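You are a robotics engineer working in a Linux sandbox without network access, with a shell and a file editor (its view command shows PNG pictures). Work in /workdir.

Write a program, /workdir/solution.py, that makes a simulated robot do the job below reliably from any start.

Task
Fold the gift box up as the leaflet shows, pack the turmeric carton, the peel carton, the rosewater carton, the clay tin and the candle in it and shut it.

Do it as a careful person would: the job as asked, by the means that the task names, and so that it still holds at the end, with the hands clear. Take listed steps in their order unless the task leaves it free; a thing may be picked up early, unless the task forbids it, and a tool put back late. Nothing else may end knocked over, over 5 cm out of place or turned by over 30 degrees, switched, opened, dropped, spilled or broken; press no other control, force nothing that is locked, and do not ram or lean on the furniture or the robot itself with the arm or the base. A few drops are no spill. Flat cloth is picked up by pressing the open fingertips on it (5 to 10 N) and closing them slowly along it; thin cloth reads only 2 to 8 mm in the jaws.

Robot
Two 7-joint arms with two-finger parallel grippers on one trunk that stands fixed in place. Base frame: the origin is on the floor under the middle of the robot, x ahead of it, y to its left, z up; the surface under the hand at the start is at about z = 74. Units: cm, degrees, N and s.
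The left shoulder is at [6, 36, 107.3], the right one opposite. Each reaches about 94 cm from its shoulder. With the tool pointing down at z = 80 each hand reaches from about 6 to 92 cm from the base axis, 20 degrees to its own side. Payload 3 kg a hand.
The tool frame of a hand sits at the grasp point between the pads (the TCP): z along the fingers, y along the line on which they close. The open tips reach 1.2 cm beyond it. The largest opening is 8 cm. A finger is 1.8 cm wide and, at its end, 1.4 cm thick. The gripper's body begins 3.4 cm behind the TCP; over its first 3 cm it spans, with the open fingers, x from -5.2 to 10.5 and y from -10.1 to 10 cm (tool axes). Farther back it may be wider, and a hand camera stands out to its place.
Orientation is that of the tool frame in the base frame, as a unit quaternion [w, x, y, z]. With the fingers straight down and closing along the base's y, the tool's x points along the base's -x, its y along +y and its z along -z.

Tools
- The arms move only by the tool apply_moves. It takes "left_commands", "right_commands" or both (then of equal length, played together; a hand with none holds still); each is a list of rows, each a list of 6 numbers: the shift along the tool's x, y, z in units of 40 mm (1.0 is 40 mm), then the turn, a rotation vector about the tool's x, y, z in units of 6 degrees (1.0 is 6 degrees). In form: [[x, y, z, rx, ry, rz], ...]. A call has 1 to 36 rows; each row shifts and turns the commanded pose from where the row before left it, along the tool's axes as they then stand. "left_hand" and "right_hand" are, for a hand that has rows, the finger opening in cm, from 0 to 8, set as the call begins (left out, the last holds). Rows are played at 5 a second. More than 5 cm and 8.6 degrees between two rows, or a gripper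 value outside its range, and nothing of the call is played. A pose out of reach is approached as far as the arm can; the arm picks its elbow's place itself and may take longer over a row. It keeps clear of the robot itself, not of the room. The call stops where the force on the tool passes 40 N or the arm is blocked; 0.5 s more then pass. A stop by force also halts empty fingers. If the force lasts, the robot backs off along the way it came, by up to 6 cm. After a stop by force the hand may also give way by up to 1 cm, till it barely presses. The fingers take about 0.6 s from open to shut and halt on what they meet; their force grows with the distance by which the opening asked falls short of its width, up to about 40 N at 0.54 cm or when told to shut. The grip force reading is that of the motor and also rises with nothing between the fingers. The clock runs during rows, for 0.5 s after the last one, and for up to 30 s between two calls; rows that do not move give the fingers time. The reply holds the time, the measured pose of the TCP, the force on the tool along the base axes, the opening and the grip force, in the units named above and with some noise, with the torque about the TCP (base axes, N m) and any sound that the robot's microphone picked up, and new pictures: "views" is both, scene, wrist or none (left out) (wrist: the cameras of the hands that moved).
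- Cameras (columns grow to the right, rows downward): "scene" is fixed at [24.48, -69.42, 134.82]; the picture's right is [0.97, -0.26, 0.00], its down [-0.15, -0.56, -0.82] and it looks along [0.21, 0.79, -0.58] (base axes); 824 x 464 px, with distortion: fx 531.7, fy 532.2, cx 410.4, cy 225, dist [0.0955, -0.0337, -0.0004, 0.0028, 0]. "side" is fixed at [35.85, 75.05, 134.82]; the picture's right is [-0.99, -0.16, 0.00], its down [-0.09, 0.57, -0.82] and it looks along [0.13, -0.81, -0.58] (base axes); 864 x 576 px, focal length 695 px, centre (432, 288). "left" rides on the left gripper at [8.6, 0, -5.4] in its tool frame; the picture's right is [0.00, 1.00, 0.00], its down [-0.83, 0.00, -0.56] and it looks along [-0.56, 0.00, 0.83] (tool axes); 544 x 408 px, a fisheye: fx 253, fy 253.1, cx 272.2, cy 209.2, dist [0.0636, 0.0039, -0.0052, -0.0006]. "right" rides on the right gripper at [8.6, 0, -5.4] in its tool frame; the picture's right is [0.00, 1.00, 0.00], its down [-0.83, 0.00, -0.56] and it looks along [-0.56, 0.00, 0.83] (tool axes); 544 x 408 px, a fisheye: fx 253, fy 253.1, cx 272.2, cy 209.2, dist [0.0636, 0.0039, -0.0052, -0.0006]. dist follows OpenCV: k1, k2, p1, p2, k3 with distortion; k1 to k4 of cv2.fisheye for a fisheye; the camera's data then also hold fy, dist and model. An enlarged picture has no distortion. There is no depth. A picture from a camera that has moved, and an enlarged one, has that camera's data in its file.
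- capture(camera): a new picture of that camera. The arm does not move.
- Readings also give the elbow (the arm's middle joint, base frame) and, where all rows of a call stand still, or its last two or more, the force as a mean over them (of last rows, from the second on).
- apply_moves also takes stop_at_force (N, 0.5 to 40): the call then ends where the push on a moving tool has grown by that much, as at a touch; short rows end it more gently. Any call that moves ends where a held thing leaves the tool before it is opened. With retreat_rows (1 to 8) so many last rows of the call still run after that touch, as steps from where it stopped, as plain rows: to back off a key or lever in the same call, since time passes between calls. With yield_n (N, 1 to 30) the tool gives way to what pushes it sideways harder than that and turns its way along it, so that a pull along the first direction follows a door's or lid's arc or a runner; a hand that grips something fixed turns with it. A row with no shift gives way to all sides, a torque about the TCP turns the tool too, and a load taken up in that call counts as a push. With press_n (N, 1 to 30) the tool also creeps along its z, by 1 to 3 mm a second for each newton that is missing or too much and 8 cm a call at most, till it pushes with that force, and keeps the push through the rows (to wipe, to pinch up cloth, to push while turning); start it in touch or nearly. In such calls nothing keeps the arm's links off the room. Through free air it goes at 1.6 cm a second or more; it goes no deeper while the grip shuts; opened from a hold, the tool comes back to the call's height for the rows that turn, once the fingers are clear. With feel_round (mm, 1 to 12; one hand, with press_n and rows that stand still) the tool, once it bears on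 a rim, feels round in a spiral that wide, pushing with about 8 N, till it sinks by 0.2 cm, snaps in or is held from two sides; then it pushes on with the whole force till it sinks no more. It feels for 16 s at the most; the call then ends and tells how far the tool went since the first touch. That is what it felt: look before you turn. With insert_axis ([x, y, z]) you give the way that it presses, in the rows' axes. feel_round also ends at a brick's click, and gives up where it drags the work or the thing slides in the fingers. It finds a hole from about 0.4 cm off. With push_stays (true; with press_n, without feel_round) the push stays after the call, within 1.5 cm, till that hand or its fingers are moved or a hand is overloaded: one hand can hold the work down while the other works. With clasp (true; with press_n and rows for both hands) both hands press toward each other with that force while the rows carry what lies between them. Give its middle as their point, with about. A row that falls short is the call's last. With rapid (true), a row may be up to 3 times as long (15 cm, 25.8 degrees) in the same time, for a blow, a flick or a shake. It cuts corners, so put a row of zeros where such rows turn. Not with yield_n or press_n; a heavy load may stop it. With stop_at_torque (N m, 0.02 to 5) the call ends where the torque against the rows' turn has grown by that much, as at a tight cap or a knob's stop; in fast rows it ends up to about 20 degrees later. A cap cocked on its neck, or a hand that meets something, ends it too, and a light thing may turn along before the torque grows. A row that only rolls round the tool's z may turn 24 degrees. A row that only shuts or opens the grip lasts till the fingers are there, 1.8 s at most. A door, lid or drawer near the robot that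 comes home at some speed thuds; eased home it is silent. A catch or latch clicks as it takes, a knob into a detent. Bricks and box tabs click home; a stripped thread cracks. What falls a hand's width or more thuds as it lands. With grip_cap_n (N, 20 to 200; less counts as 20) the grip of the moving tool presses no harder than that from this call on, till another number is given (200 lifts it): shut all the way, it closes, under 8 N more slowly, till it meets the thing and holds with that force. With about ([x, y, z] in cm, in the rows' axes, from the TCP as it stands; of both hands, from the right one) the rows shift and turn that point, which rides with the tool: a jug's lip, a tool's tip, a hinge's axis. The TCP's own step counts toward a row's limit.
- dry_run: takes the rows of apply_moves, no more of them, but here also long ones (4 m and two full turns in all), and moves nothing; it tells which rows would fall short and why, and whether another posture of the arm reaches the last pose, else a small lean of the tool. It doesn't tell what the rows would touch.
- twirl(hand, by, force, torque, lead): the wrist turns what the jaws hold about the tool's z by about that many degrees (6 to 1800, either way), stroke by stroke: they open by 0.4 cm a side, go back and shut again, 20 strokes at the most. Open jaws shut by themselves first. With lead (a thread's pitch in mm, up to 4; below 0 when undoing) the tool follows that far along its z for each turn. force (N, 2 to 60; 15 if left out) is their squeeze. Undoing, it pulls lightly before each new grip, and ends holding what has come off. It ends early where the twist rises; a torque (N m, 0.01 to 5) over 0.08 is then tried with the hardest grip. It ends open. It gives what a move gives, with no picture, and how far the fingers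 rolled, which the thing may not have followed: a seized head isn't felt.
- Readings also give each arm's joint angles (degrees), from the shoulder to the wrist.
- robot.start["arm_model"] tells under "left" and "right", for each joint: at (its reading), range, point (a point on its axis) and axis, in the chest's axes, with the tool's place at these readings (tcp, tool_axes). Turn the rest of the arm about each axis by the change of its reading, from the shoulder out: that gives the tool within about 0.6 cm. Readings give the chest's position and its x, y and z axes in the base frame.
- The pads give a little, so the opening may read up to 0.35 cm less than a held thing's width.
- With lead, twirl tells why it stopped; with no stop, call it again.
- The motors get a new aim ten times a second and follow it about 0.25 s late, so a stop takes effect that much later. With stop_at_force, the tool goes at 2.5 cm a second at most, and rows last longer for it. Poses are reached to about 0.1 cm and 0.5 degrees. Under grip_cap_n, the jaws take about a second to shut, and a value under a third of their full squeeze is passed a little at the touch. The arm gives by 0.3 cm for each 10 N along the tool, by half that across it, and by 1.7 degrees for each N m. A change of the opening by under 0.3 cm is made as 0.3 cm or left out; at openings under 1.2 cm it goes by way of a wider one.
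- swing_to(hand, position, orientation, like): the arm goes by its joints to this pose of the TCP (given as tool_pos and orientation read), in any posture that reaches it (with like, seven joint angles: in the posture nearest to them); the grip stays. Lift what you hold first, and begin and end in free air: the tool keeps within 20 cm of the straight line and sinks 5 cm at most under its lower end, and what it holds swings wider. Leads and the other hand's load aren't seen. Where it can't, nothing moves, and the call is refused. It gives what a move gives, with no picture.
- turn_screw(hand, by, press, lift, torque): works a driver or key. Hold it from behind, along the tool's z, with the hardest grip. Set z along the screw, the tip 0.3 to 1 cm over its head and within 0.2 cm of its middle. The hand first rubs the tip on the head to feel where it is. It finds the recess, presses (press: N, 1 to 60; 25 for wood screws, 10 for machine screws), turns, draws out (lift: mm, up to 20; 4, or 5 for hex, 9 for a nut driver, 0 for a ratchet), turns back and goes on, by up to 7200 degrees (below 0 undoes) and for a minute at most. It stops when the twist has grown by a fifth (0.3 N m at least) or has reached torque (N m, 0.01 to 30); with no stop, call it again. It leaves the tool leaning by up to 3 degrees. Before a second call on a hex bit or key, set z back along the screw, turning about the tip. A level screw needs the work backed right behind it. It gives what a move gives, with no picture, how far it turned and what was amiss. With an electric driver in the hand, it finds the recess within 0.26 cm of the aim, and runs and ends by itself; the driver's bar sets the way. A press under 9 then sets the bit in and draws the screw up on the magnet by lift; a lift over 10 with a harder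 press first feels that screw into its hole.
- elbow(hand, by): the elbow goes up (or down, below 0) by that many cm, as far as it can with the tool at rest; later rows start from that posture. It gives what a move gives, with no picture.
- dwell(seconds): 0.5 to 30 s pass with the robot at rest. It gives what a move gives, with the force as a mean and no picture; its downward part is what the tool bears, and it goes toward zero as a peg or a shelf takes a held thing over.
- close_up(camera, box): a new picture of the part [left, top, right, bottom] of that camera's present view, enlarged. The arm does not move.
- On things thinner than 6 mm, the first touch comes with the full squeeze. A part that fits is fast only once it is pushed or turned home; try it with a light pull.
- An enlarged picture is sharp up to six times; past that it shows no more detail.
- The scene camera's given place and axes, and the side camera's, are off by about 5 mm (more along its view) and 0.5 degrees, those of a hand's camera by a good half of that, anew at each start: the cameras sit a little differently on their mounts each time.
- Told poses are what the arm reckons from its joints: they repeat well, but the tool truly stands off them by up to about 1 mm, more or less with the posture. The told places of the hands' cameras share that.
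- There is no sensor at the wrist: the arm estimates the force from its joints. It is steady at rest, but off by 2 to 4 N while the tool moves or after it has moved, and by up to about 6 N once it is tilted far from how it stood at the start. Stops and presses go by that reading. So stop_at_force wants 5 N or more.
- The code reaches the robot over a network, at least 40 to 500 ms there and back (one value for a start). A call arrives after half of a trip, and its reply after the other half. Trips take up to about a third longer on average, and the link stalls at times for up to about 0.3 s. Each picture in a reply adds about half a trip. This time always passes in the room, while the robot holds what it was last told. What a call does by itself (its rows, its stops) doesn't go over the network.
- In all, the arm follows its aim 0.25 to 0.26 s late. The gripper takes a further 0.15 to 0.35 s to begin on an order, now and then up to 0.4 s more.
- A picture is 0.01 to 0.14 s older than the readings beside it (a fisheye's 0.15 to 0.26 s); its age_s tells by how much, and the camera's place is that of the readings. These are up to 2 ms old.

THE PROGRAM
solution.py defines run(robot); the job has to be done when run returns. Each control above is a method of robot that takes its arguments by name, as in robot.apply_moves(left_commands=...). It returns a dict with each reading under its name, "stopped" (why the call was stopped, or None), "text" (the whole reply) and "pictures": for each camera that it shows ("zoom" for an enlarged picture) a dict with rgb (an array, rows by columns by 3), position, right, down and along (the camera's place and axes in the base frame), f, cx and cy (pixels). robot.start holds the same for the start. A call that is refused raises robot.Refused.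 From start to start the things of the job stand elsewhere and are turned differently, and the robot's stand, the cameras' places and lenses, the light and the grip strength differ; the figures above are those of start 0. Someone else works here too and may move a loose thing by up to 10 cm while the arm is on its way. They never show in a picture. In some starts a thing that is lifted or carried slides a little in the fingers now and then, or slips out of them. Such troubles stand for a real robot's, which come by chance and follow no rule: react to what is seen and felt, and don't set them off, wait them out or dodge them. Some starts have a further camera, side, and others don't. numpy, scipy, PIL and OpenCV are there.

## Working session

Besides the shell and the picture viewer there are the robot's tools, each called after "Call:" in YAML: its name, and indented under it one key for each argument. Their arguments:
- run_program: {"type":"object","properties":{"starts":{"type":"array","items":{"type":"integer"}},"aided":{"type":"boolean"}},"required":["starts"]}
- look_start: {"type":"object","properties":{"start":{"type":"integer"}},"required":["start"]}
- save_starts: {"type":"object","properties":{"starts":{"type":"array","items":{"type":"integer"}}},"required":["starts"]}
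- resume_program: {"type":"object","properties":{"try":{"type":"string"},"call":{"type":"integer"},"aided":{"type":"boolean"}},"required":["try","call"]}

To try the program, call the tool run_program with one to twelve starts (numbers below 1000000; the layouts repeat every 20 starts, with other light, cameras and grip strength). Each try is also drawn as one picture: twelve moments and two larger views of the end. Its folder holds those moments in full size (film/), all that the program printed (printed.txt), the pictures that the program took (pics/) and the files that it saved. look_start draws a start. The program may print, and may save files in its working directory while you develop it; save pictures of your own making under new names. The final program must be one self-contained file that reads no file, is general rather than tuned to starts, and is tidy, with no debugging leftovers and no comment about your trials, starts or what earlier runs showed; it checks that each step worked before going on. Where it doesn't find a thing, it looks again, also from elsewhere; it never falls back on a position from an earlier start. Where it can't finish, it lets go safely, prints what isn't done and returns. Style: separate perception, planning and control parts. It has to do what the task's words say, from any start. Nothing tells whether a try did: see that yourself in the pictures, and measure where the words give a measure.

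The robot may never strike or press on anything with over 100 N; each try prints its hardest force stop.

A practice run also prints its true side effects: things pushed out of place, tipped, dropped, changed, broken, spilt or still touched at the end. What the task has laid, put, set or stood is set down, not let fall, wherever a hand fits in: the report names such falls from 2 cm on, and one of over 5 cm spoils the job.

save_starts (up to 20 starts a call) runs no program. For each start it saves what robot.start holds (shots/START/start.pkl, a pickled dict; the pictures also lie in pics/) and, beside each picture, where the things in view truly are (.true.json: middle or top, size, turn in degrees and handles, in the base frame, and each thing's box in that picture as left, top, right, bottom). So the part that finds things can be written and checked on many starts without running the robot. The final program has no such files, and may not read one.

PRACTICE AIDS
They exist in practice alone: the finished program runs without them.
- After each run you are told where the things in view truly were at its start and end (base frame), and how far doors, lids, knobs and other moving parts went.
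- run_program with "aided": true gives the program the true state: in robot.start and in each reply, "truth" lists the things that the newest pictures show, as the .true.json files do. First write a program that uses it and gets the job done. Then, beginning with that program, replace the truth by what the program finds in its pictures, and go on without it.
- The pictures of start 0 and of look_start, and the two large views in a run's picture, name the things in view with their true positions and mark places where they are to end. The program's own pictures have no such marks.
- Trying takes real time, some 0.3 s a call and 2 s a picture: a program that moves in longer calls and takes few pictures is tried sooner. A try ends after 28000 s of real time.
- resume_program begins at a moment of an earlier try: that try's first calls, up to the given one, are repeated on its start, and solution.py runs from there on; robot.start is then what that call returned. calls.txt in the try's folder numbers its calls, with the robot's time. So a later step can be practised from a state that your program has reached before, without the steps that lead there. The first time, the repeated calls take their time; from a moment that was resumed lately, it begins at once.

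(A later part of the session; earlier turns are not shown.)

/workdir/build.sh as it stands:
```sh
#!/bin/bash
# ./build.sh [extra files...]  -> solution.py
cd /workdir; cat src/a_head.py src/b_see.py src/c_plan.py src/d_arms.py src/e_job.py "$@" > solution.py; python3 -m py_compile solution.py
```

View /workdir/v/packed.png

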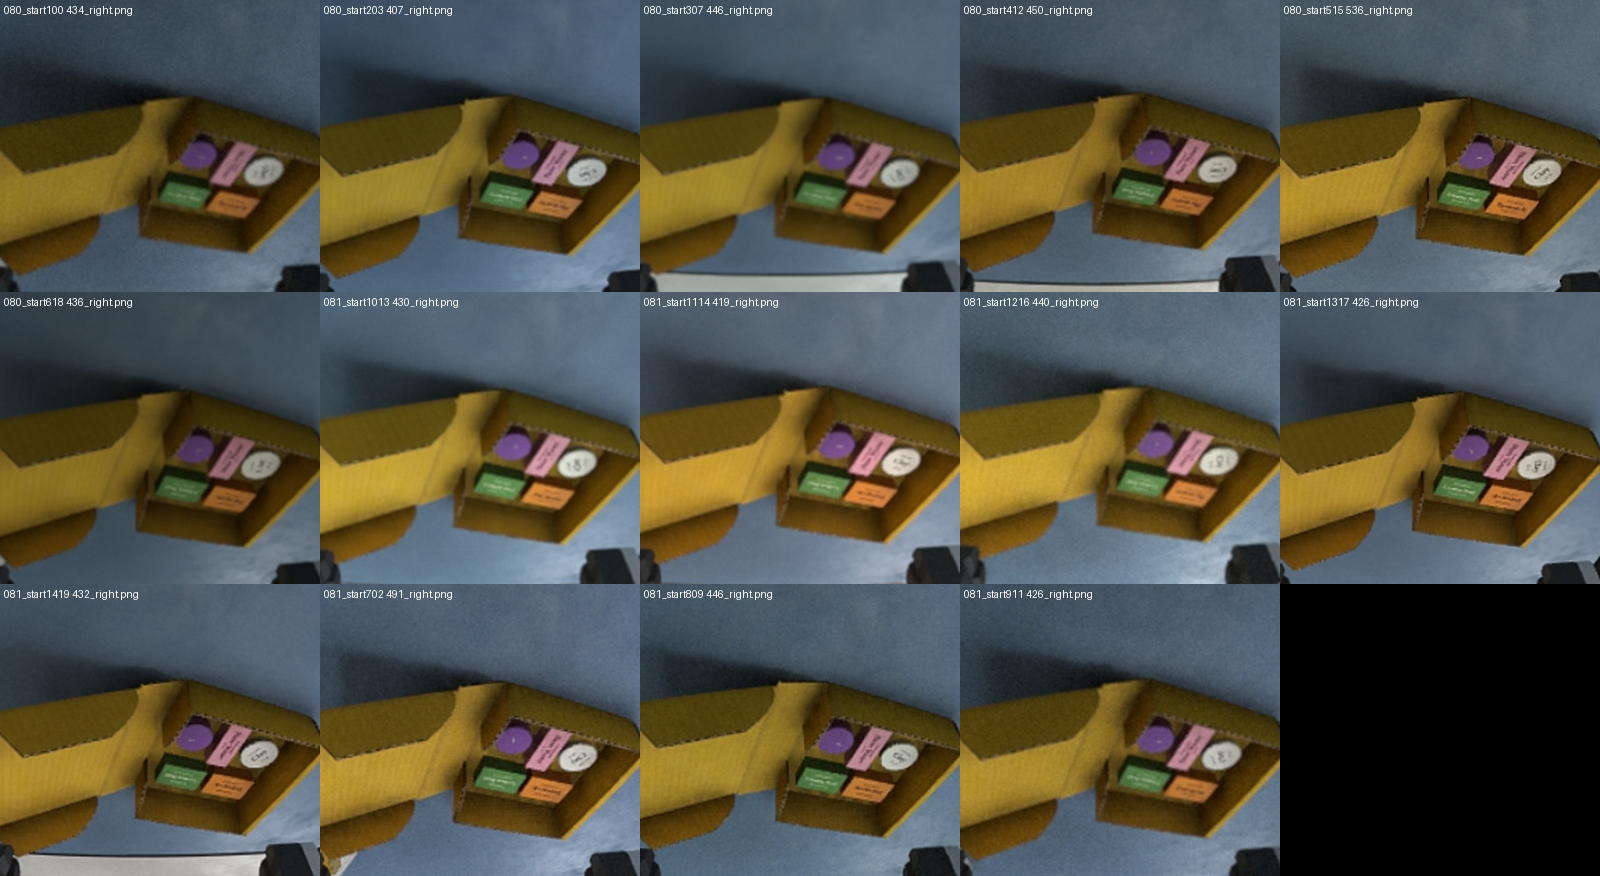

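View /workdir/v/ends.png

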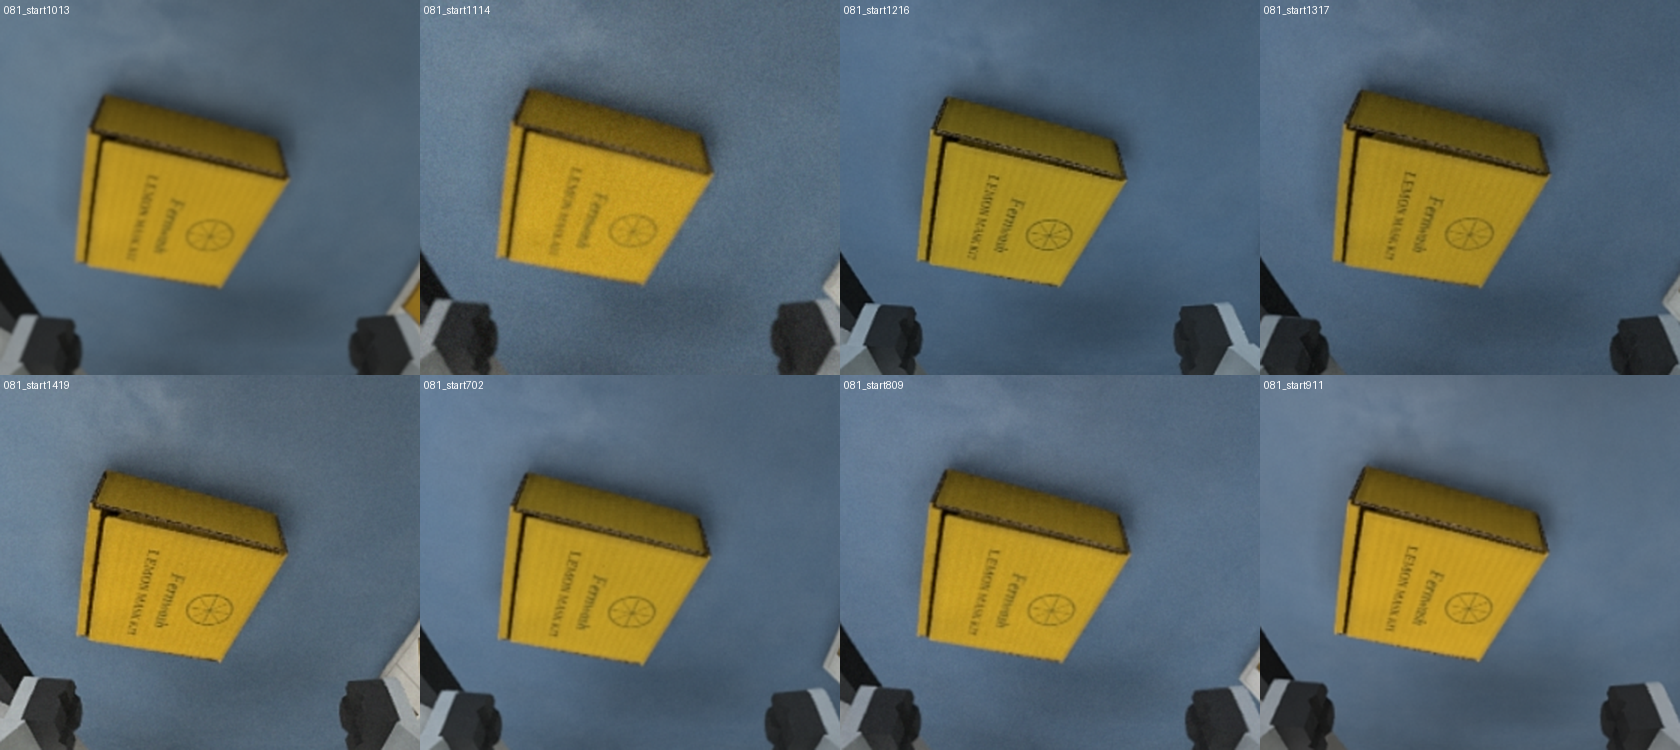

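```bash
cd /workdir && cp solution.py solution_080.py && mv solution_080.py dev/ && for r in runs/079_start*; do echo $r; grep -o "^\[[0-9]* [0-9]*s\] [a-z_]*.* wt=[0-9]*\( \|$\)" $r/log.txt | sed -E 's/^\[([0-9]+) [0-9]+s\] ([a-z_]+).* wt=([0-9]+).*/\1:\2=\3/' | tr '\n' ' '; echo; grep -i "stopped\|force on" $r/log.txt | cut -c1-330 | head -5; done; cat dv.sh; grep -n "def .*_hold" -A14 src/c_plan.py | head -90
```

```text
runs/079_start21
133:raise_front_wall=5 134:raise_front_wall=7 135:raise_front_wall=1 149:roll_front_wall=4 150:roll_front_wall=76 151:roll_front_wall=91 152:roll_front_wall=94 154:clear_hand=97 155:roll_front_wall=98 157:lock_front_wall=73 158:lock_front_wall=83 183:raise_back_wall=84 
[275 687s] set_down:1515<put_in L t(-2.73 3.02 0.98) e(0.02 -0.01 0.18) F(-0 1 1) o3.46 | turmeric(43.3 5.8 75.2)y-18t0 stopped in row 17 (left hand): the force on the tool changed by as much as was asked; the commanded pose now lies on the row's line, as far along as the tool got
[286 706s] set_down:1515<set_aside L t(-12.78 19.98 0.62) e(0.06 0.05 0.11) F(-2 -1 4) o4.9 | peel(39.1 24.9 74.9)y62t0 stopped in row 8 (left hand): the force on the tool changed by as much as was asked; the commanded pose now lies on the row's line, as far along as the tool got
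[299 735s] set_down:1515<put_in L t(3.40 3.09 0.93) e(0.10 0.01 0.13) F(0 1 1) o3.3 | peel(49.2 4.0 75.2)y162t0 stopped in row 17 (left hand): the force on the tool changed by as much as was asked; the commanded pose now lies on the row's line, as far along as the tool got
[327 798s] set_down:1515<put_in R t(-3.34 -2.91 0.97) e(-0.03 0.01 0.17) F(-1 -1 -1) o4.06 | clay(41.0 0.4 75.1)y-140t0 stopped in row 17 (right hand): the force on the tool changed by as much as was asked; the commanded pose now lies on the row's line, as far along as the tool got
[340 824s] set_down:1515<put_in R t(4.44 -2.87 0.96) e(0.09 0.00 0.16) F(1 -2 0) o3.58 | candle(48.4 -2.0 75.1)y-144t0 stopped in row 17 (right hand): the force on the tool changed by as much as was asked; the commanded pose now lies on the row's line, as far along as the tool got
runs/079_start24
213:raise_front_wall=5 214:raise_front_wall=7 215:raise_front_wall=1 228:roll_front_wall=4 229:roll_front_wall=77 230:roll_front_wall=93 231:roll_front_wall=96 232:release=97 236:lock_front_wall=70 238:lock_front_wall=73 239:lock_front_wall=77 240:lock_front_wall=78 241:lock_front_wall=90 254:release=89 277:release=88 
[33 69s] set_down:1515<set_aside R t(21.01 -19.50 0.66) e(0.08 -0.01 0.16) F(1 -1 -0) o4.08 | clay(57.1 -23.9 74.9)y-142t0 stopped in row 8 (right hand): the force on the tool changed by as much as was asked; the commanded pose now lies on the row's line, as far along as the tool got
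[397 1089s] set_down:1515<put_in L t(3.20 2.94 1.13) e(-0.00 -0.01 0.33) F(-0 -1 2) o3.3 | peel(49.3 4.2 75.2)y-17t0 stopped in row 17 (left hand): the force on the tool changed by as much as was asked; the commanded pose now lies on the row's line, as far along as the tool got
[409 1118s] set_down:1515<put_in L t(0.58 -3.10 0.94) e(-0.00 0.03 0.14) F(-1 -2 0) o2.29 | rosewater(44.9 -0.8 75.2)y72t0 stopped in row 17 (left hand): the force on the tool changed by as much as was asked; the commanded pose now lies on the row's line, as far along as the tool got
[424 1160s] set_down:1515<put_in R t(-3.33 -3.05 0.93) e(0.04 0.03 0.13) F(1 -0 -2) o4.08 | clay(41.4 0.4 75.1)y155t0 stopped in row 17 (right hand): the force on the tool changed by as much as was asked; the commanded pose now lies on the row's line, as far along as the tool got
[437 1191s] set_down:1515<put_in R t(4.30 -2.82 1.05) e(-0.05 0.03 0.25) F(-1 -1 -0) o3.59 | candle(48.5 -1.8 75.1)y65t0 stopped in row 17 (right hand): the force on the tool changed by as much as was asked; the commanded pose now lies on the row's line, as far along as the tool got
runs/079_start25
184:raise_front_wall=5 185:raise_front_wall=7 186:raise_front_wall=1 199:roll_front_wall=4 200:roll_front_wall=77 201:roll_front_wall=91 202:roll_front_wall=94 203:release=96 204:clear_hand=97 208:lock_front_wall=72 209:lock_front_wall=85 
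[20 38s] set_down:1514<set_aside L t(-2.14 22.22 5.68) e(-20.53 -4.17 2.42) F(-1 -1 0) o0.0 | rosewater(37.3 19.0 74.9)y2t0 stopped in row 8 (left hand): the held thing left the tool; the commanded pose is now the measured one
   LETGO Failed('a move was cut short (stopped in row 8 (left hand): the held thing left the tool; the commanded pose is now the measured one)')
[45 86s] set_down:1515<set_aside R t(1.55 -21.73 0.58) e(-0.04 0.01 0.08) F(-1 -1 1) o4.07 | clay(50.1 -22.9 74.9)y37t0 stopped in row 8 (right hand): the force on the tool changed by as much as was asked; the commanded pose now lies on the row's line, as far along as the tool got
[206 506s] lock_front_wall:1718<roll_front_wall R t(-6.22 -3.73 2.09) e(0.08 0.00 1.14) F(1 2 3) o2.81 | box(40.4 -2.3 74.1)y-6t0 stopped in row 4 (right hand): the held thing left the tool; the commanded pose is now the measured one
[337 830s] set_down:1515<set_aside L t(-12.93 23.28 0.58) e(-0.01 -0.03 0.07) F(2 -2 1) o3.31 | peel(40.0 27.9 74.9)y78t0 stopped in row 8 (left hand): the force on the tool changed by as much as was asked; the commanded pose now lies on the row's line, as far along as the tool got
runs/079_start28
222:raise_front_wall=5 223:raise_front_wall=7 224:raise_front_wall=1 237:roll_front_wall=4 238:roll_front_wall=79 239:roll_front_wall=92 240:roll_front_wall=96 241:release=97 243:roll_front_wall=98 245:lock_front_wall=72 246:lock_front_wall=70 247:lock_front_wall=73 248:lock_front_wall=77 249:lock_front_wall=78 250:lock_front_wall=90 264:release=89 287:release=88 354:release=87 
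[21 46s] set_down:1515<set_aside L t(18.85 -29.44 0.62) e(0.00 0.08 0.12) F(-1 0 0) o3.33 | peel(43.0 26.9 74.9)y-36t0 stopped in row 8 (left hand): the force on the tool changed by as much as was asked; the commanded pose now lies on the row's line, as far along as the tool got
[32 70s] set_down:1515<set_aside L t(8.12 -31.84 0.65) e(0.03 -0.03 0.15) F(-0 0 0) o2.31 | rosewater(54.1 26.9 74.9)y-40t1 stopped in row 8 (left hand): the force on the tool changed by as much as was asked; the commanded pose now lies on the row's line, as far along as the tool got
[44 97s] set_down:1515<set_aside R t(1.46 28.15 0.62) e(-0.03 0.03 0.12) F(-1 1 1) o4.05 | clay(48.1 -32.9 74.9)y-133t0 stopped in row 8 (right hand): the force on the tool changed by as much as was asked; the commanded pose now lies on the row's line, as far along as the tool got
[55 123s] set_down:1515<set_aside R t(6.94 36.46 0.63) e(0.06 0.03 0.13) F(1 1 7) o3.57 | candle(41.0 -40.0 74.8)y-159t0 stopped in row 8 (right hand): the force on the tool changed by as much as was asked; the commanded pose now lies on the row's line, as far along as the tool got
[367 1046s] set_down:1515<set_aside L t(11.00 23.57 0.74) e(-0.07 0.05 0.21) F(1 -1 0) o5.3 | turmeric(63.1 21.0 74.9)y-116t0 stopped in row 8 (left hand): the force on the tool changed by as much as was asked; the commanded pose now lies on the row's line, as far along as the tool got
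runs/079_start30
146:raise_front_wall=5 147:raise_front_wall=7 148:raise_front_wall=1 160:roll_front_wall=4 161:roll_front_wall=78 162:roll_front_wall=92 163:roll_front_wall=95 164:release=97 166:roll_front_wall=98 169:lock_front_wall=70 171:lock_front_wall=76 172:lock_front_wall=77 173:lock_front_wall=78 174:lock_front_wall=87 210:release=86 275:release=85 
[21 43s] set_down:1515<set_aside R t(4.93 -28.95 0.57) e(-0.02 0.04 0.06) F(1 2 0) o4.07 | clay(41.0 -30.9 74.8)y-6t0 stopped in row 8 (right hand): the force on the tool changed by as much as was asked; the commanded pose now lies on the row's line, as far along as the tool got
[167 460s] lock_front_wall:1718<roll_front_wall R t(-6.23 -3.82 2.14) e(0.10 0.10 1.19) F(1 2 1) o2.7 | iw=52 stopped in row 3 (right hand): the held thing left the tool; the commanded pose is now the measured one
[291 789s] set_down:1515<put_in L t(-2.78 2.92 0.96) e(0.00 -0.05 0.16) F(1 1 1) o3.48 | turmeric(43.6 5.7 75.2)y162t0 stopped in row 17 (left hand): the force on the tool changed by as much as was asked; the commanded pose now lies on the row's line, as far along as the tool got
[303 816s] set_down:1515<put_in L t(3.31 3.02 0.92) e(0.04 0.05 0.12) F(1 0 1) o3.31 | peel(49.4 3.9 75.2)y161t0 stopped in row 17 (left hand): the force on the tool changed by as much as was asked; the commanded pose now lies on the row's line, as far along as the tool got
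[314 839s] set_down:1515<set_aside L t(-12.69 18.75 0.77) e(0.02 -0.05 0.24) F(1 -0 0) o2.32 | rosewater(39.0 23.9 74.9)y-127t0 stopped in row 8 (left hand): the force on the tool changed by as much as was asked; the commanded pose now lies on the row's line, as far along as the tool got
runs/079_start66
169:raise_front_wall=5 170:raise_front_wall=7 171:raise_front_wall=1 184:roll_front_wall=5 185:roll_front_wall=77 186:roll_front_wall=94 187:roll_front_wall=95 188:release=97 191:roll_front_wall=98 193:lock_front_wall=73 194:lock_front_wall=84 214:take_front_wall=85 
[81 196s] lift_edge:1584<fold_flap R t(-0.11 -9.92 0.21) e(0.07 -0.48 0.10) F(0 0 -0) o6.47 | box(40.8 -0.4 74.1)y-5t0 stops so far: 1, the hardest at 40 N stopped in row 17 (right hand): the force on the tool passed its limit at 40 N (the readings are from after the stop); the commanded pose is now the measured one
   LETGO Failed('a move was cut short (stopped in row 17 (right hand): the force on the tool passed its limit at 40 N (the readings are from after the stop); the commanded pose is now the measured one)')
[269 690s] lift_edge:1589<fold_flap R t(20.18 -8.38 1.34) e(-0.01 0.89 -0.25) F(0 0 -1) o6.5 | box(36.3 -0.8 78.1)y-6t33 rw=0 stops so far: 2, the hardest at 40 N stopped in row 3 (left hand): the force on the tool passed its limit at 40 N (the readings are from after the stop); the commanded pose is now the measured one
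   LETGO Failed('a move was cut short (stopped in row 3 (left hand): the force on the tool passed its limit at 40 N (the readings are from after the stop); the commanded pose is now the measured one)')
[325 830s] set_down:1515<put_in L t(-2.81 3.10 0.94) e(0.08 -0.02 0.14) F(-0 1 2) o3.5 | turmeric(43.5 5.7 75.2)y-18t0 stops so far: 2, the hardest at 40 N stopped in row 17 (left hand): the force on the tool changed by as much as was asked; the commanded pose now lies on the row's line, as far along as the tool got
#!/bin/bash
# ./dv.sh [TRY FIRST_STEP] [LAST_STEP] [extra.py] -> solution.py with harness
cd /workdir
python3 - "$@" <<'PY'
import sys,pickle,zlib,base64
a=sys.argv[1:]; out=''
ex=[x for x in a if x.endswith('.py')]; a=[x for x in a if x not in ex]
if len(a)>=2:
    c=pickle.load(open(f'runs/{a[0]}/ckpt.pkl','rb'))[int(a[1])]
    out+=f"RESUME={base64.b64encode(zlib.compress(pickle.dumps((int(a[1]),c)))).decode()!r}\n"; print('resume',a[0],'call',c['n']); a=a[2:]
if a: out+=f'STOP_AFTER={a[0]}\n'
for x in ex: out+=open(x).read()
open('/tmp/opt.py','w').write(out)
PY
./build.sh dev/harness.py /tmp/opt.py
298:def floor_hold(box, s):
299-    """Path of a finger that presses the box's floor down."""
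300-    return [finger_press(box, s, -0.8, s * 4.2, depth, 1) for depth in (-2.5, 0, 1)]
301-
302-
303:def lid_hold(box, s, slope):
304-    """Path of a finger that takes the sloping lid down to the table, so that the box rests on it."""
305-    def pose(angle, depth):
306-        return rocked(box, finger_press(box, s, 22, s * 5, depth, -1), -angle)
307-
308-    return [pose(slope, -4)] + [pose(angle, 0) for angle in np.linspace(slope, 0, 9)] + [pose(0, 1)]
309-
310-
311:def wing_hold(box, s):
312-    """Path of the shut fingers that press a flat wing down."""
313-    return [box.tool((21.4, s * 9.3, CARD - depth), lean(s * V, 10), U, s * V) for depth in (-2.5, 0, 0.6)]
314-
315-
316-class Flap:
317-    """A side or a wing: a panel that lies flat, with its crease along u, and is folded inward."""
318-
319-    OPENING = 6.5
320-
321-    def __init__(self, box, s, u, v, width):
322-        self.box, self.out, self.width = box, s * V, width
323-        self.crease = np.array([u, s * v, 0.0])
324-
325-    def pad(self, reach, z, angle=0):
--
492:def side_hold(box, s):
493-    """Path of a finger that leans well outward and presses on the top edge of a side."""
494-    return [box.tool((-4.5, s * 8.3, 5.0 - depth), lean(s * V, 28) + U * sin(12), U * cos(5) - s * V * sin(5), s * V,
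495-                     (-0.5, 4, 1.2)) for depth in (-2.5, 0, 1.05)]
```

```bash
cd /workdir && sed -n 318,360p src/e_job.py; cat src/d_arms.py
```

```text
        if angle < 60:
            self.reach(s, flap.knuckle(flap.width + 0.9, 2.5), 0, lowest=5)
            arms.move(s, [flap.knuckle(flap.width + 0.7, 0.6)] + flap.scoop(), step=0.6)
        else:
            self.reach(s, flap.knuckle(flap.width * cos(min(angle, 85)) + 1.5, flap.width - 1.2), 0)
        arms.move(s, [flap.pushed_to(a) for a in np.linspace(80, top, math.ceil((top - 80) / 6) + 1)], step=0.6)
        arms.wait(6)
        arms.move(s, [flap.pushed_to(a) for a in np.arange(top, 80, -14)] + [flap.knuckle(2.2, 5.5)], step=1.2)

    def fold_flap(self, s, crease, u, v, width, hold, top, least):
        """Fold a side or a wing past top, while the other hand holds the box, till it stays beyond least."""
        eyes = self.eyes

        def fold():
            nonlocal top
            angle, flap, path = eyes.state[crease], Flap(eyes.box, s, u, v, width), hold()
            self.spread_elbows()
            self.hold_down(-s, path)
            eyes.state["floor"] = eyes.state["back wall"]  # the lid lies flat now
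            if angle < 18:
                self.lift_edge(s, flap)
            elif angle > 60:
                top = min(top + 10, 178)
            self.push_over(s, flap, angle, top)
            eyes.state[crease] = 90
            self.reach(s, box_viewpoint(eyes.box, s, 0.5 * u + 2))
            self.arms.move(-s, path[::-1], step=1)

        def look():
            ears = [panel[0] for panel in PANELS if panel[1] == crease]  # the table bends them back
            self.look_at_box([{crease: angle, **dict.fromkeys(ears, -25 if angle > 80 else 0)}
                              for angle in (91, 70, 45, 22, 0)], 0.5 * u + 2)

        self.persist(fold, lambda: eyes.state[crease] > least, look, f"folding the {crease}")

    def fold_sides(self):
        eyes = self.eyes
        for s in HAND:
            self.fold_flap(s, f"{HAND[s]} side", 0, HALF_V, SIDE_HEIGHT, lambda: floor_hold(eyes.box, -s), 155, 84)

    def fold_ear(self, s, end):
        arms, box = self.arms, self.eyes.box
        crease = f"{HAND[s]} {'front' if end < 0 else 'back'} ear"


# ======================================================================== control

SLIPPED = "the held thing left the tool"


class Arms:
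    """Plays paths on the two arms and keeps their readings."""

    def __init__(self, robot):
        self.robot, self.reading = robot, robot.start
        self.aim = {s: self.pose(s) for s in HAND}
        self.load = self.load_box = None  # the thing that is being carried, and its box in the tool frame
        self.clicks = 0

    def pose(self, s):
        w, x, y, z = self.reading[HAND[s] + "_orientation"]
        return np.array(self.reading[HAND[s] + "_tool_pos"], float), Rotation.from_quat([x, y, z, w]).as_matrix()

    def opening(self, s):
        return self.reading[HAND[s] + "_opening"]

    def give(self, s):
        """How far the tool has given way from its aim."""
        return self.pose(s)[0] - self.aim[s][0]

    def divide(self, paths, step, twist):
        """Cut the hands' paths into equally many rows that are no longer than step and twist."""
        rows = {s: [self.aim[s]] for s in paths}
        for k in range(max(map(len, paths.values()))):
            legs = {}
            for s, path in paths.items():
                (start, first), (end, last) = rows[s][-1], path[min(k, len(path) - 1)]
                legs[s] = start, end - start, first, rotation_vector(first.T @ last)
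            count = max(math.ceil(max(np.linalg.norm(shift) / step, np.linalg.norm(spin) / twist, 1) - 1e-6)
                        for _, shift, _, spin in legs.values())
            for s, (start, shift, first, spin) in legs.items():
                rows[s] += [(start + shift * share, first @ cv2.Rodrigues(np.radians(spin * share))[0])
                            for share in np.arange(1, count + 1) / count]
        return {s: poses[1:] for s, poses in rows.items()}

    def play(self, poses, **options):
        """Send one call; returns what went wrong in it, if anything."""
        for s in poses:
            rows = zip([self.aim[s]] + poses[s], poses[s])
            options[HAND[s] + "_commands"] = [
                [*((b[0] - a[0]) @ a[1] / 4).tolist(), *(rotation_vector(a[1].T @ b[1]) / 6).tolist()] for a, b in rows]
            self.aim[s] = poses[s][-1]
        self.reading = self.robot.apply_moves(**options)
        self.clicks += self.reading["text"].count("click")
        stopped, short = self.reading["stopped"], re.search("out of reach.*", self.reading["text"])
        for s in HAND if stopped else poses if short else ():
            self.aim[s] = self.pose(s)
        return stopped or short and short[0]

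    def move_both(self, paths, openings=(), step=3.0, twist=7.0, rest=0, feeling=False, **options):
        """Play paths together. A stop is a failure, unless feeling for it; then it is returned."""
        poses = {s: rows + [rows[-1]] * rest for s, rows in self.divide(paths, step, twist).items()}
        fingers = {HAND[s] + "_hand": float(np.clip(opening, 0, 8)) for s, opening in dict(openings).items()}
        while any(poses.values()):
            held = {s: [self.aim[s]] for s in HAND}
            trouble = self.play({s: rows[:36] for s, rows in poses.items()}, **fingers, **options)
            if trouble and SLIPPED in trouble and not self.load:  # card that slides between the fingers
                row = int(re.search(r"row (\d+)", trouble)[1]) if "row" in trouble else 1
                poses = self.divide({**held, **{s: rows[row - 1:] for s, rows in poses.items()}}, step, twist)
            elif trouble and not feeling:
                raise Failed(f"a move was cut short ({trouble})")
            elif trouble:
                return trouble
            else:
                poses = {s: rows[36:] for s, rows in poses.items()}
            fingers = {}
        return None

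    def move(self, s, path, opening=None, **options):
        return self.move_both({s: path}, {} if opening is None else {s: opening}, **options)

    def grip(self, s, force=200):
        """Shut the fingers where they are; returns the width of what they hold."""
        self.move(s, [self.aim[s]], 0, rest=6, grip_cap_n=force)
        return self.opening(s)

    def swivel(self, s, angle):
        """Swing the elbow outward by an angle from the upright; the hand must be in free air."""
        position, R = self.aim[s]
        like, joints = posture(angle, wrist_heading(s, R)), self.reading[HAND[s] + "_joint angles"]
        if abs(joints[2] - like[2]) < 25 and (angle == 0 or abs(joints[1] - like[1]) < 6):
            return
        if position[2] < TABLE_Z + 21:
            position = np.array([*position[:2], TABLE_Z + 23])
            self.move(s, [(position, R)])
        with contextlib.suppress(self.robot.Refused):
            self.reading = self.robot.swing_to(hand=HAND[s], position=position.tolist(), like=like,
                                               orientation=np.roll(Rotation.from_matrix(R).as_quat(), 1).tolist())

    def wait(self, seconds):
        self.reading = self.robot.dwell(seconds=seconds)
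```

```bash
cd /workdir && for r in runs/079_start21 runs/079_start24 runs/079_start25 runs/079_start66 runs/079_start30; do echo $r; grep "lock_front_wall" $r/log.txt | sed 's/<roll_front_wall//' | cut -c1-190; done; grep -n "class FrontWall" -A50 src/c_plan.py
```

```text
runs/079_start21
[156 394s] lock_front_wall:1718 R t(-6.21 -3.69 1.15) e(-0.01 0.03 0.20) F(-2 0 3) o2.69 | iw=58
[157 396s] lock_front_wall:1719 R t(-7.04 -3.80 1.20) e(0.01 -0.06 0.00) F(1 1 -1) o0.93 | box(41.6 -2.5 74.2)y-5t0 ls=88 fw=90 wt=73 iw=107
[158 399s] lock_front_wall:1726 R t(-6.88 -3.71 0.55) e(0.01 0.00 0.50) F(-1 -4 12) o1.25 | wt=83 iw=96 heard: click, click
[159 400s] lock_front_wall:1728 R t(-6.97 -3.73 0.98) e(0.02 0.00 -0.07) F(2 -0 -1) o1.22 |
[160 403s] release:1737<lock_front_wall R t(-7.02 -3.73 6.43) e(-0.04 0.01 -0.05) F(1 -1 -2) o3.71 |
runs/079_start24
[235 631s] lock_front_wall:1718 R t(-6.15 -3.82 1.07) e(-0.13 -0.01 0.12) F(-2 -2 6) o2.76 | fw=90 iw=57
[236 634s] lock_front_wall:1719 R t(-7.03 -3.84 1.16) e(-0.01 -0.01 -0.04) F(2 -0 -1) o0.91 | wt=70 iw=110
[237 638s] lock_front_wall:1726 R t(-6.85 -3.76 0.72) e(0.01 0.05 0.67) F(-2 -4 21) o1.22 | iw=108
[238 640s] lock_front_wall:1731 R t(-6.99 -3.86 0.69) e(-0.03 0.06 0.64) F(-2 -4 20) o0.91 | wt=73 iw=107
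[239 643s] lock_front_wall:1726 R t(-6.99 -3.86 0.69) e(-0.03 0.06 0.64) F(1 -2 -1) o1.22 | wt=77 iw=102
[240 646s] lock_front_wall:1731 R t(-6.99 -3.87 0.69) e(-0.03 0.05 0.64) F(1 -1 -1) o0.94 | wt=78
[241 648s] lock_front_wall:1726 R t(-6.79 -3.83 0.51) e(0.07 0.07 0.56) F(0 -2 17) o1.22 | wt=90 iw=90 heard: click, click
[242 650s] lock_front_wall:1728 R t(-6.92 -3.82 0.98) e(-0.06 -0.01 -0.07) F(1 -1 -0) o1.22 |
[243 652s] release:1737<lock_front_wall R t(-7.01 -3.88 6.40) e(-0.07 -0.04 -0.08) F(1 -1 -0) o3.72 |
runs/079_start25
[206 506s] lock_front_wall:1718 R t(-6.22 -3.73 2.09) e(0.08 0.00 1.14) F(1 2 3) o2.81 | box(40.4 -2.3 74.1)y-6t0 stopped in row 4 (right hand): the held thing left the tool; the commanded p
[207 507s] lock_front_wall:1718 L t(0.67 29.24 21.83) e(0.02 0.02 0.01) F(1 -2 0) o2.77 R t(-6.18 -3.81 1.09) e(0.02 0.00 0.14) F(-1 1 5) o2.77 | iw=58
[208 510s] lock_front_wall:1719 R t(-7.10 -3.77 1.17) e(0.01 -0.05 -0.03) F(-1 1 1) o0.91 | wt=72 fw=90 iw=109
[209 513s] lock_front_wall:1726 R t(-6.99 -3.63 0.51) e(0.07 0.08 0.46) F(-2 -1 14) o1.22 | wt=85 iw=94 heard: click, click
[210 514s] lock_front_wall:1728 R t(-7.07 -3.73 1.01) e(-0.01 -0.01 -0.04) F(-2 -0 0) o1.22 |
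[211 516s] release:1737<lock_front_wall R t(-7.06 -3.70 6.45) e(0.01 0.02 -0.06) F(-1 -1 -1) o3.72 |
runs/079_start66
[192 493s] lock_front_wall:1718 R t(-6.30 -3.76 1.09) e(-0.06 0.02 0.14) F(-2 -1 5) o2.72 | iw=59 stops so far: 1, the hardest at 40 N
[193 496s] lock_front_wall:1719 R t(-7.15 -3.76 1.14) e(-0.01 0.03 -0.06) F(-0 2 0) o0.92 | fw=90 wt=73 iw=108 stops so far: 1, the hardest at 40 N
[194 499s] lock_front_wall:1726 R t(-7.01 -3.71 0.54) e(-0.03 0.05 0.49) F(-1 -2 16) o1.23 | wt=84 iw=95 heard: click, click stops so far: 1, the hardest at 40 N
[195 500s] lock_front_wall:1728 R t(-7.03 -3.74 0.98) e(-0.04 0.04 -0.07) F(0 0 -0) o1.23 | stops so far: 1, the hardest at 40 N
[196 502s] release:1737<lock_front_wall R t(-7.02 -3.76 6.42) e(0.01 -0.03 -0.06) F(-1 1 -1) o3.72 | stops so far: 1, the hardest at 40 N
runs/079_start30
[167 460s] lock_front_wall:1718 R t(-6.23 -3.82 2.14) e(0.10 0.10 1.19) F(1 2 1) o2.7 | iw=52 stopped in row 3 (right hand): the held thing left the tool; the commanded pose is now the measu
[168 462s] lock_front_wall:1718 L t(1.23 28.93 21.88) e(-0.05 -0.01 0.06) F(1 1 0) o2.77 R t(-6.26 -3.80 1.01) e(-0.03 0.01 0.06) F(-0 2 6) o2.68 | iw=60
[169 464s] lock_front_wall:1719 R t(-7.02 -3.89 1.17) e(0.01 -0.09 -0.03) F(2 0 0) o0.91 | wt=70 iw=110 fw=90
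[170 468s] lock_front_wall:1726 R t(-6.95 -3.76 0.69) e(-0.07 0.03 0.64) F(-4 -2 23) o1.18 | box(40.5 -2.0 74.1)y-4t0 iw=106
[171 470s] lock_front_wall:1731 R t(-7.06 -3.81 0.64) e(-0.08 0.08 0.59) F(-3 -2 21) o0.91 | rs=89 ls=89 wt=76 iw=104
[172 474s] lock_front_wall:1726 R t(-7.07 -3.71 0.64) e(-0.08 0.08 0.59) F(3 -0 1) o1.22 | wt=77 iw=102
[173 476s] lock_front_wall:1731 R t(-7.06 -3.81 0.64) e(-0.08 0.08 0.59) F(3 -0 1) o0.91 | wt=78
[174 478s] lock_front_wall:1726 R t(-6.97 -3.82 0.49) e(-0.00 0.07 0.54) F(-0 -2 18) o1.23 | wt=87 iw=92 heard: click, click
[175 480s] lock_front_wall:1728 R t(-6.96 -3.81 1.02) e(0.02 -0.01 -0.03) F(1 -0 1) o1.22 |
[176 482s] release:1737<lock_front_wall R t(-7.01 -3.83 6.49) e(-0.04 -0.03 -0.03) F(1 -0 -0) o3.72 |
385:class FrontWall:
386-    """Poses for rolling the front wall over the ears; x and z count from its crease."""
387-
388-    OPENING = 4.2
389-
390-    def __init__(self, box, s):
391-        self.box, self.s = box, s
392-
393-    @staticmethod
394-    def along(angle):
395-        return np.array([-cos(angle), sin(angle)])
396-
397-    def contact(self, wall, bend, tilt):
398-        """Where a leaning fingertip bears on the inner wall, which stands at bend to the front wall."""
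399-        angle = wall + bend
400-        knee = 4.86 * self.along(wall) + 0.15 * self.along(angle - 90)
401-        if angle < 90 - tilt:
402-            return knee + 5.5 * self.along(angle) - 1.3 * self.along(90 - tilt)
403-        return knee + 4.2 * self.along(angle) + (0, np.interp(angle, [160, 180], [0, 0.35]))
404-
405-    def pose(self, x, z, tilt, along):
406-        return self.box.tool((x - HALF_U, self.s * 4.0, CARD / 2 + z), lean(-U, tilt), U, self.s * V, (0, along, 1.2))
407-
408-    def pad(self, x, z):
409-        """The trailing pad of the open hand, as a ramp under the free edge."""
410-        return self.pose(x + 0.1, z, 24, -4)
411-
412-    def lift(self, wall):
413-        return self.pad(*self.contact(wall, 0, 24))
414-
415-    def push(self, x, z, opening=OPENING):
416-        """The back of the leading finger at a point."""
417-        return self.pose(x, z, 15, opening / 2 + 1.35)
418-
419-    def roll(self, wall, bend, gap=0):
420-        return self.push(*(self.contact(wall, bend, 15) + gap * self.along(max(0, wall + bend - 90))))
421-
422-    def clamp(self, z, opening, tilt=0):
423-        """The pad of the trailing finger on the wall's outside."""
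424-        return self.pose(-0.15, z, tilt, -opening / 2)
425-
426-
427-class Lid:
428-    """Poses on the chain of back wall, lid and flap, whose creases stand at back, lid and flap degrees."""
429-
430-    def __init__(self, box, s, v):
431-        self.box, self.s, self.v = box, s, s * v
432-
433-    @staticmethod
434-    def along(angle):
435-        return np.array([cos(angle), sin(angle)])
```

```bash
cd /workdir && grep -E "^\[(7[6-9]|8[0-3]|26[2-9]|270) " runs/079_start66/log.txt | cut -c1-210; grep -n "class Flap" -A48 src/c_plan.py
```

```text
[76 182s] swivel:1273<spread_elbows L t(0.52 15.76 21.81) e(0.03 0.01 -0.02) F(-0 1 2) o8.01 |
[77 185s] hold_down:1575<fold_flap L t(-6.20 3.54 3.51) e(-0.05 0.06 -0.01) F(0 -0 3) o8.01 |
[79 188s] hold_down:1577<fold_flap L t(-6.12 3.43 0.63) e(0.00 -0.05 0.61) F(-4 5 17) o7.95 |
[80 192s] lift_edge:1582<fold_flap R t(0.04 -10.14 2.12) e(0.05 0.07 -0.04) F(0 1 -0) o6.47 |
[81 196s] lift_edge:1584<fold_flap R t(-0.11 -9.92 0.21) e(0.07 -0.48 0.10) F(0 0 -0) o6.47 | box(40.8 -0.4 74.1)y-5t0 stops so far: 1, the hardest at 40 N stopped in row 17 (right hand): the force on the tool 
[82 199s] let_go:1350<_lg L t(-5.94 4.44 5.36) e(0.01 0.07 -0.15) F(1 -1 -0) o8.01 | stops so far: 1, the hardest at 40 N
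[83 201s] let_go:1350<_lg R t(-0.16 -10.13 5.18) e(-0.05 -0.03 -0.02) F(-0 1 -2) o7.98 | stops so far: 1, the hardest at 40 N
[262 669s] swivel:1273<spread_elbows L t(9.78 15.69 21.78) e(-0.02 -0.00 -0.04) F(0 -1 1) o7.98 | stops so far: 1, the hardest at 40 N
[263 672s] hold_down:1575<fold_flap L t(26.11 4.07 4.96) e(0.00 -0.04 -0.01) F(0 1 2) o7.98 | stops so far: 1, the hardest at 40 N
[265 677s] hold_down:1577<fold_flap L t(26.05 4.13 0.59) e(-0.02 0.02 0.57) F(-1 1 15) o7.98 | stops so far: 1, the hardest at 40 N
[266 681s] lift_edge:1582<fold_flap R t(19.98 -9.11 2.15) e(-0.02 0.02 -0.01) F(-0 0 1) o6.5 | stops so far: 1, the hardest at 40 N
[267 685s] lift_edge:1584<fold_flap R t(20.05 -8.52 0.19) e(0.06 -0.48 0.08) F(-1 -12 5) o6.64 | stops so far: 1, the hardest at 40 N
[268 688s] lift_edge:1588<fold_flap R t(20.14 -8.25 1.37) e(0.06 -0.41 -0.22) F(-2 -12 -4) o6.64 | box(36.4 -0.8 78.4)y-6t33 rw=11 stops so far: 1, the hardest at 40 N
[269 690s] lift_edge:1589<fold_flap R t(20.18 -8.38 1.34) e(-0.01 0.89 -0.25) F(0 0 -1) o6.5 | box(36.3 -0.8 78.1)y-6t33 rw=0 stops so far: 2, the hardest at 40 N stopped in row 3 (left hand): the force on the 
[270 692s] let_go:1350<_lg L t(25.72 5.64 5.47) e(-0.16 0.01 0.01) F(-1 1 -1) o7.98 | stops so far: 2, the hardest at 40 N
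316:class Flap:
317-    """A side or a wing: a panel that lies flat, with its crease along u, and is folded inward."""
318-
319-    OPENING = 6.5
320-
321-    def __init__(self, box, s, u, v, width):
322-        self.box, self.out, self.width = box, s * V, width
323-        self.crease = np.array([u, s * v, 0.0])
324-
325-    def pad(self, reach, z, angle=0):
326-        """The pad of the outer finger at a distance from the crease."""
327-        tilt = math.degrees(0.33 / self.OPENING) + 8 * max(0, angle - 28) / 26
328-        return self.box.tool(self.crease + self.out * reach + UP * z, lean(self.out, tilt), self.out, -U,
329-                             (0, self.OPENING / 2, 1.2))
330-
331-    def bite(self, depth):
332-        """The pad on the table, aimed this far past the free edge."""
333-        return self.pad(self.width - depth, -0.05)
334-
335-    def approach(self, depth):
336-        """Down to the table beside the free edge, and in against that edge."""
337-        down = [self.pad(self.width + 0.5, z) for z in (0.7, 0.3, 0.1)]
338-        return down + [self.bite(past) for past in np.linspace(-0.5, depth, 11)]
339-
340-    def stroke(self, top, depth):
341-        """The pad drags the edge up by friction."""
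342-        return [self.pad((self.width - depth + np.interp(a, [25, 55], [0, 0.2])) * cos(a),
343-                         (self.width - 0.25) * sin(a), a) for a in np.arange(2, top + 0.1, 2)]
344-
345-    def release(self, top):
346-        """Level off the edge, so that it isn't dragged down again."""
347-        z, beside = (self.width - 0.25) * sin(top), self.width + 0.6
348-        spots = between(((self.width - 0.7) * cos(top), z), (beside, z), 0.5) + [(beside, z)] * 2
349-        return [self.pad(*spot) for spot in spots]
350-
351-    def knuckle(self, reach, z):
352-        """The inner face of the shut fingers at a distance from the crease."""
353-        return self.box.tool(self.crease + self.out * reach + UP * z, lean(self.out, 10), U, self.out, (-0.9, 0, 1.2))
354-
355-    def pushed_to(self, angle):
356-        radius = self.width - 1.15
357-        return self.knuckle(radius * cos(angle) + 0.15 * sin(angle),
358-                            0.15 + radius * sin(angle) - 0.15 * cos(angle) + 0.3 * np.clip((angle - 150) / 30, 0, 1))
359-
360-    def scoop(self):
361-        """Under the lifted edge and up to the upright."""
362-        return [self.knuckle(self.width * cos(a) + 0.15 * sin(a) - 0.25, max(0.6, self.width * sin(a) - 0.9))
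363-                for a in np.arange(20, 75, 7)]
364-
```

```bash
cd /workdir && ./dv.sh && tail -3 solution.py | cut -c1-100
```

```text
        CKPT[max(CKPT)+1]=_pack(SPY.job)
        print('calls',SPY.n,'time',SPY.calls[-1][4].get('time_s'))
        _pk.dump(CKPT,open('ckpt.pkl','wb')); _pk.dump(SPY.calls,open('calls.pkl','wb')); _pk.dump(S
```

Call:
run_program:
  starts: [1317]
  aided: true

```text
start 1317: the program ran to its end; ended at 1035 s after 413 calls; force stops 0; side effects: none; picture: runs/082_start1317/film.png
truly, at the start (base frame, cm): gift box middle [43.4, 4.7, 74.1], turned -124.0 degrees; turmeric carton middle [26.0, 17.1, 74.9], turned -137.0 degrees; gift box inside top [43.5, 4.6, 74.3], turned -124.0 degrees; peel carton middle [32.1, 30.0, 74.9], turned 98.0 degrees; rosewater carton middle [58.2, 23.2, 74.9], turned 151.0 degrees; clay tin middle [44.2, -16.4, 74.8], turned 165.0 degrees; candle middle [59.4, -25.9, 74.8], turned 177.0 degrees; gift box right lid wing middle [54.0, -14.1, 74.1], turned to 0.0 degrees (shut 90.0, open 0.0); gift box lid middle [59.1, -6.1, 74.1], turned to 0.0 degrees (shut 90.0, open 0.0); gift box lid flap middle [66.4, -11.1, 74.1], turned to 0.0 degrees (shut 90.0, open 0.0); gift box back wall middle [51.5, -0.9, 74.1], turned to -0.0 degrees (shut 90.0, open 0.0); gift box right back ear middle [45.5, -9.5, 74.1], turned to 0.0 degrees (shut 90.0, open 0.0); gift box left lid wing middle [64.8, 1.5, 74.1], turned to 0.0 degrees (shut 90.0, open 0.0); gift box left back ear middle [57.4, 7.9, 74.1], turned to 0.0 degrees (shut 90.0, open 0.0); gift box right side middle [37.4, -4.0, 74.1], turned to -0.0 degrees (shut 90.0, open 0.0); box leaflet middle [86.9, 0.0, 87.3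], turned -90.0 degrees
truly, at the end (base frame, cm): gift box middle [45.0, 2.2, 74.1], turned -108.0 degrees; turmeric carton middle [43.4, 5.8, 75.2], turned -18.0 degrees; gift box inside top [45.1, 2.1, 74.3], turned -108.0 degrees; peel carton middle [49.1, 3.9, 75.2], turned 162.0 degrees; rosewater carton middle [44.6, -1.0, 75.2], turned 73.0 degrees; clay tin middle [41.1, 0.3, 75.1], turned 101.0 degrees; gift box left lid wing middle [47.6, 9.3, 77.3], turned to 94.2 degrees (shut 90.0, open 0.0); gift box left side middle [47.5, 10.0, 76.6], turned to 89.5 degrees (shut 90.0, open 0.0); gift box left front ear middle [39.8, 9.3, 76.6], turned to 89.6 degrees (shut 90.0, open 0.0); gift box right lid wing middle [43.1, -5.2, 77.3], turned to 93.6 degrees (shut 90.0, open 0.0); gift box right back ear middle [50.1, -5.2, 76.6], turned to 89.4 degrees (shut 90.0, open 0.0); gift box right side middle [42.5, -5.6, 76.6], turned to 89.1 degrees (shut 90.0, open 0.0); gift box wall top middle [38.2, 4.3, 79.0], turned to 86.8 degrees (shut 90.0, open 0.0); gift box lid middle [45.7, 2.0, 79.1], turned to 91.3 degrees (shut 90.0, open 0.0); gift box left back ear middle [53.4, 5.2, 76.6], turned to 89.4 degrees (shut 90.0, open 0.0); gift box lid flap middle [39.0, 4.1, 77.3], turned to 88.1 degrees (shut 90.0, open 0.0)
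truly, parts that move: gift box right lid wing turns from 90 (shut) to 0 (open) degrees: 0 at the start, 0 to 160.4 on the way, 93.6 at the end; gift box lid turns from 90 (shut) to 0 (open) degrees: 0 at the start, -0.7 to 91.3 on the way, 91.3 at the end; gift box lid flap turns from 90 (shut) to 0 (open) degrees: 0 at the start, 0 to 104.9 on the way, 88.1 at the end; gift box back wall turns from 90 (shut) to 0 (open) degrees: -0 at the start, -0.2 to 38.3 on the way, 33.1 at the end; gift box right back ear turns from 90 (shut) to 0 (open) degrees: 0 at the start, -45 to 148.1 on the way, 89.4 at the end; gift box left lid wing turns from 90 (shut) to 0 (open) degrees: 0 at the start, 0 to 161.1 on the way, 94.2 at the end; gift box left back ear turns from 90 (shut) to 0 (open) degrees: 0 at the start, -46.6 to 147.1 on the way, 89.4 at the end; gift box right side turns from 90 (shut) to 0 (open) degrees: -0 at the start, -0 to 150.8 on the way, 89.1 at the end
  [27] let go: the clay tin has been moved
The box is folded, packed and shut.
calls 413 time 1034.6
```

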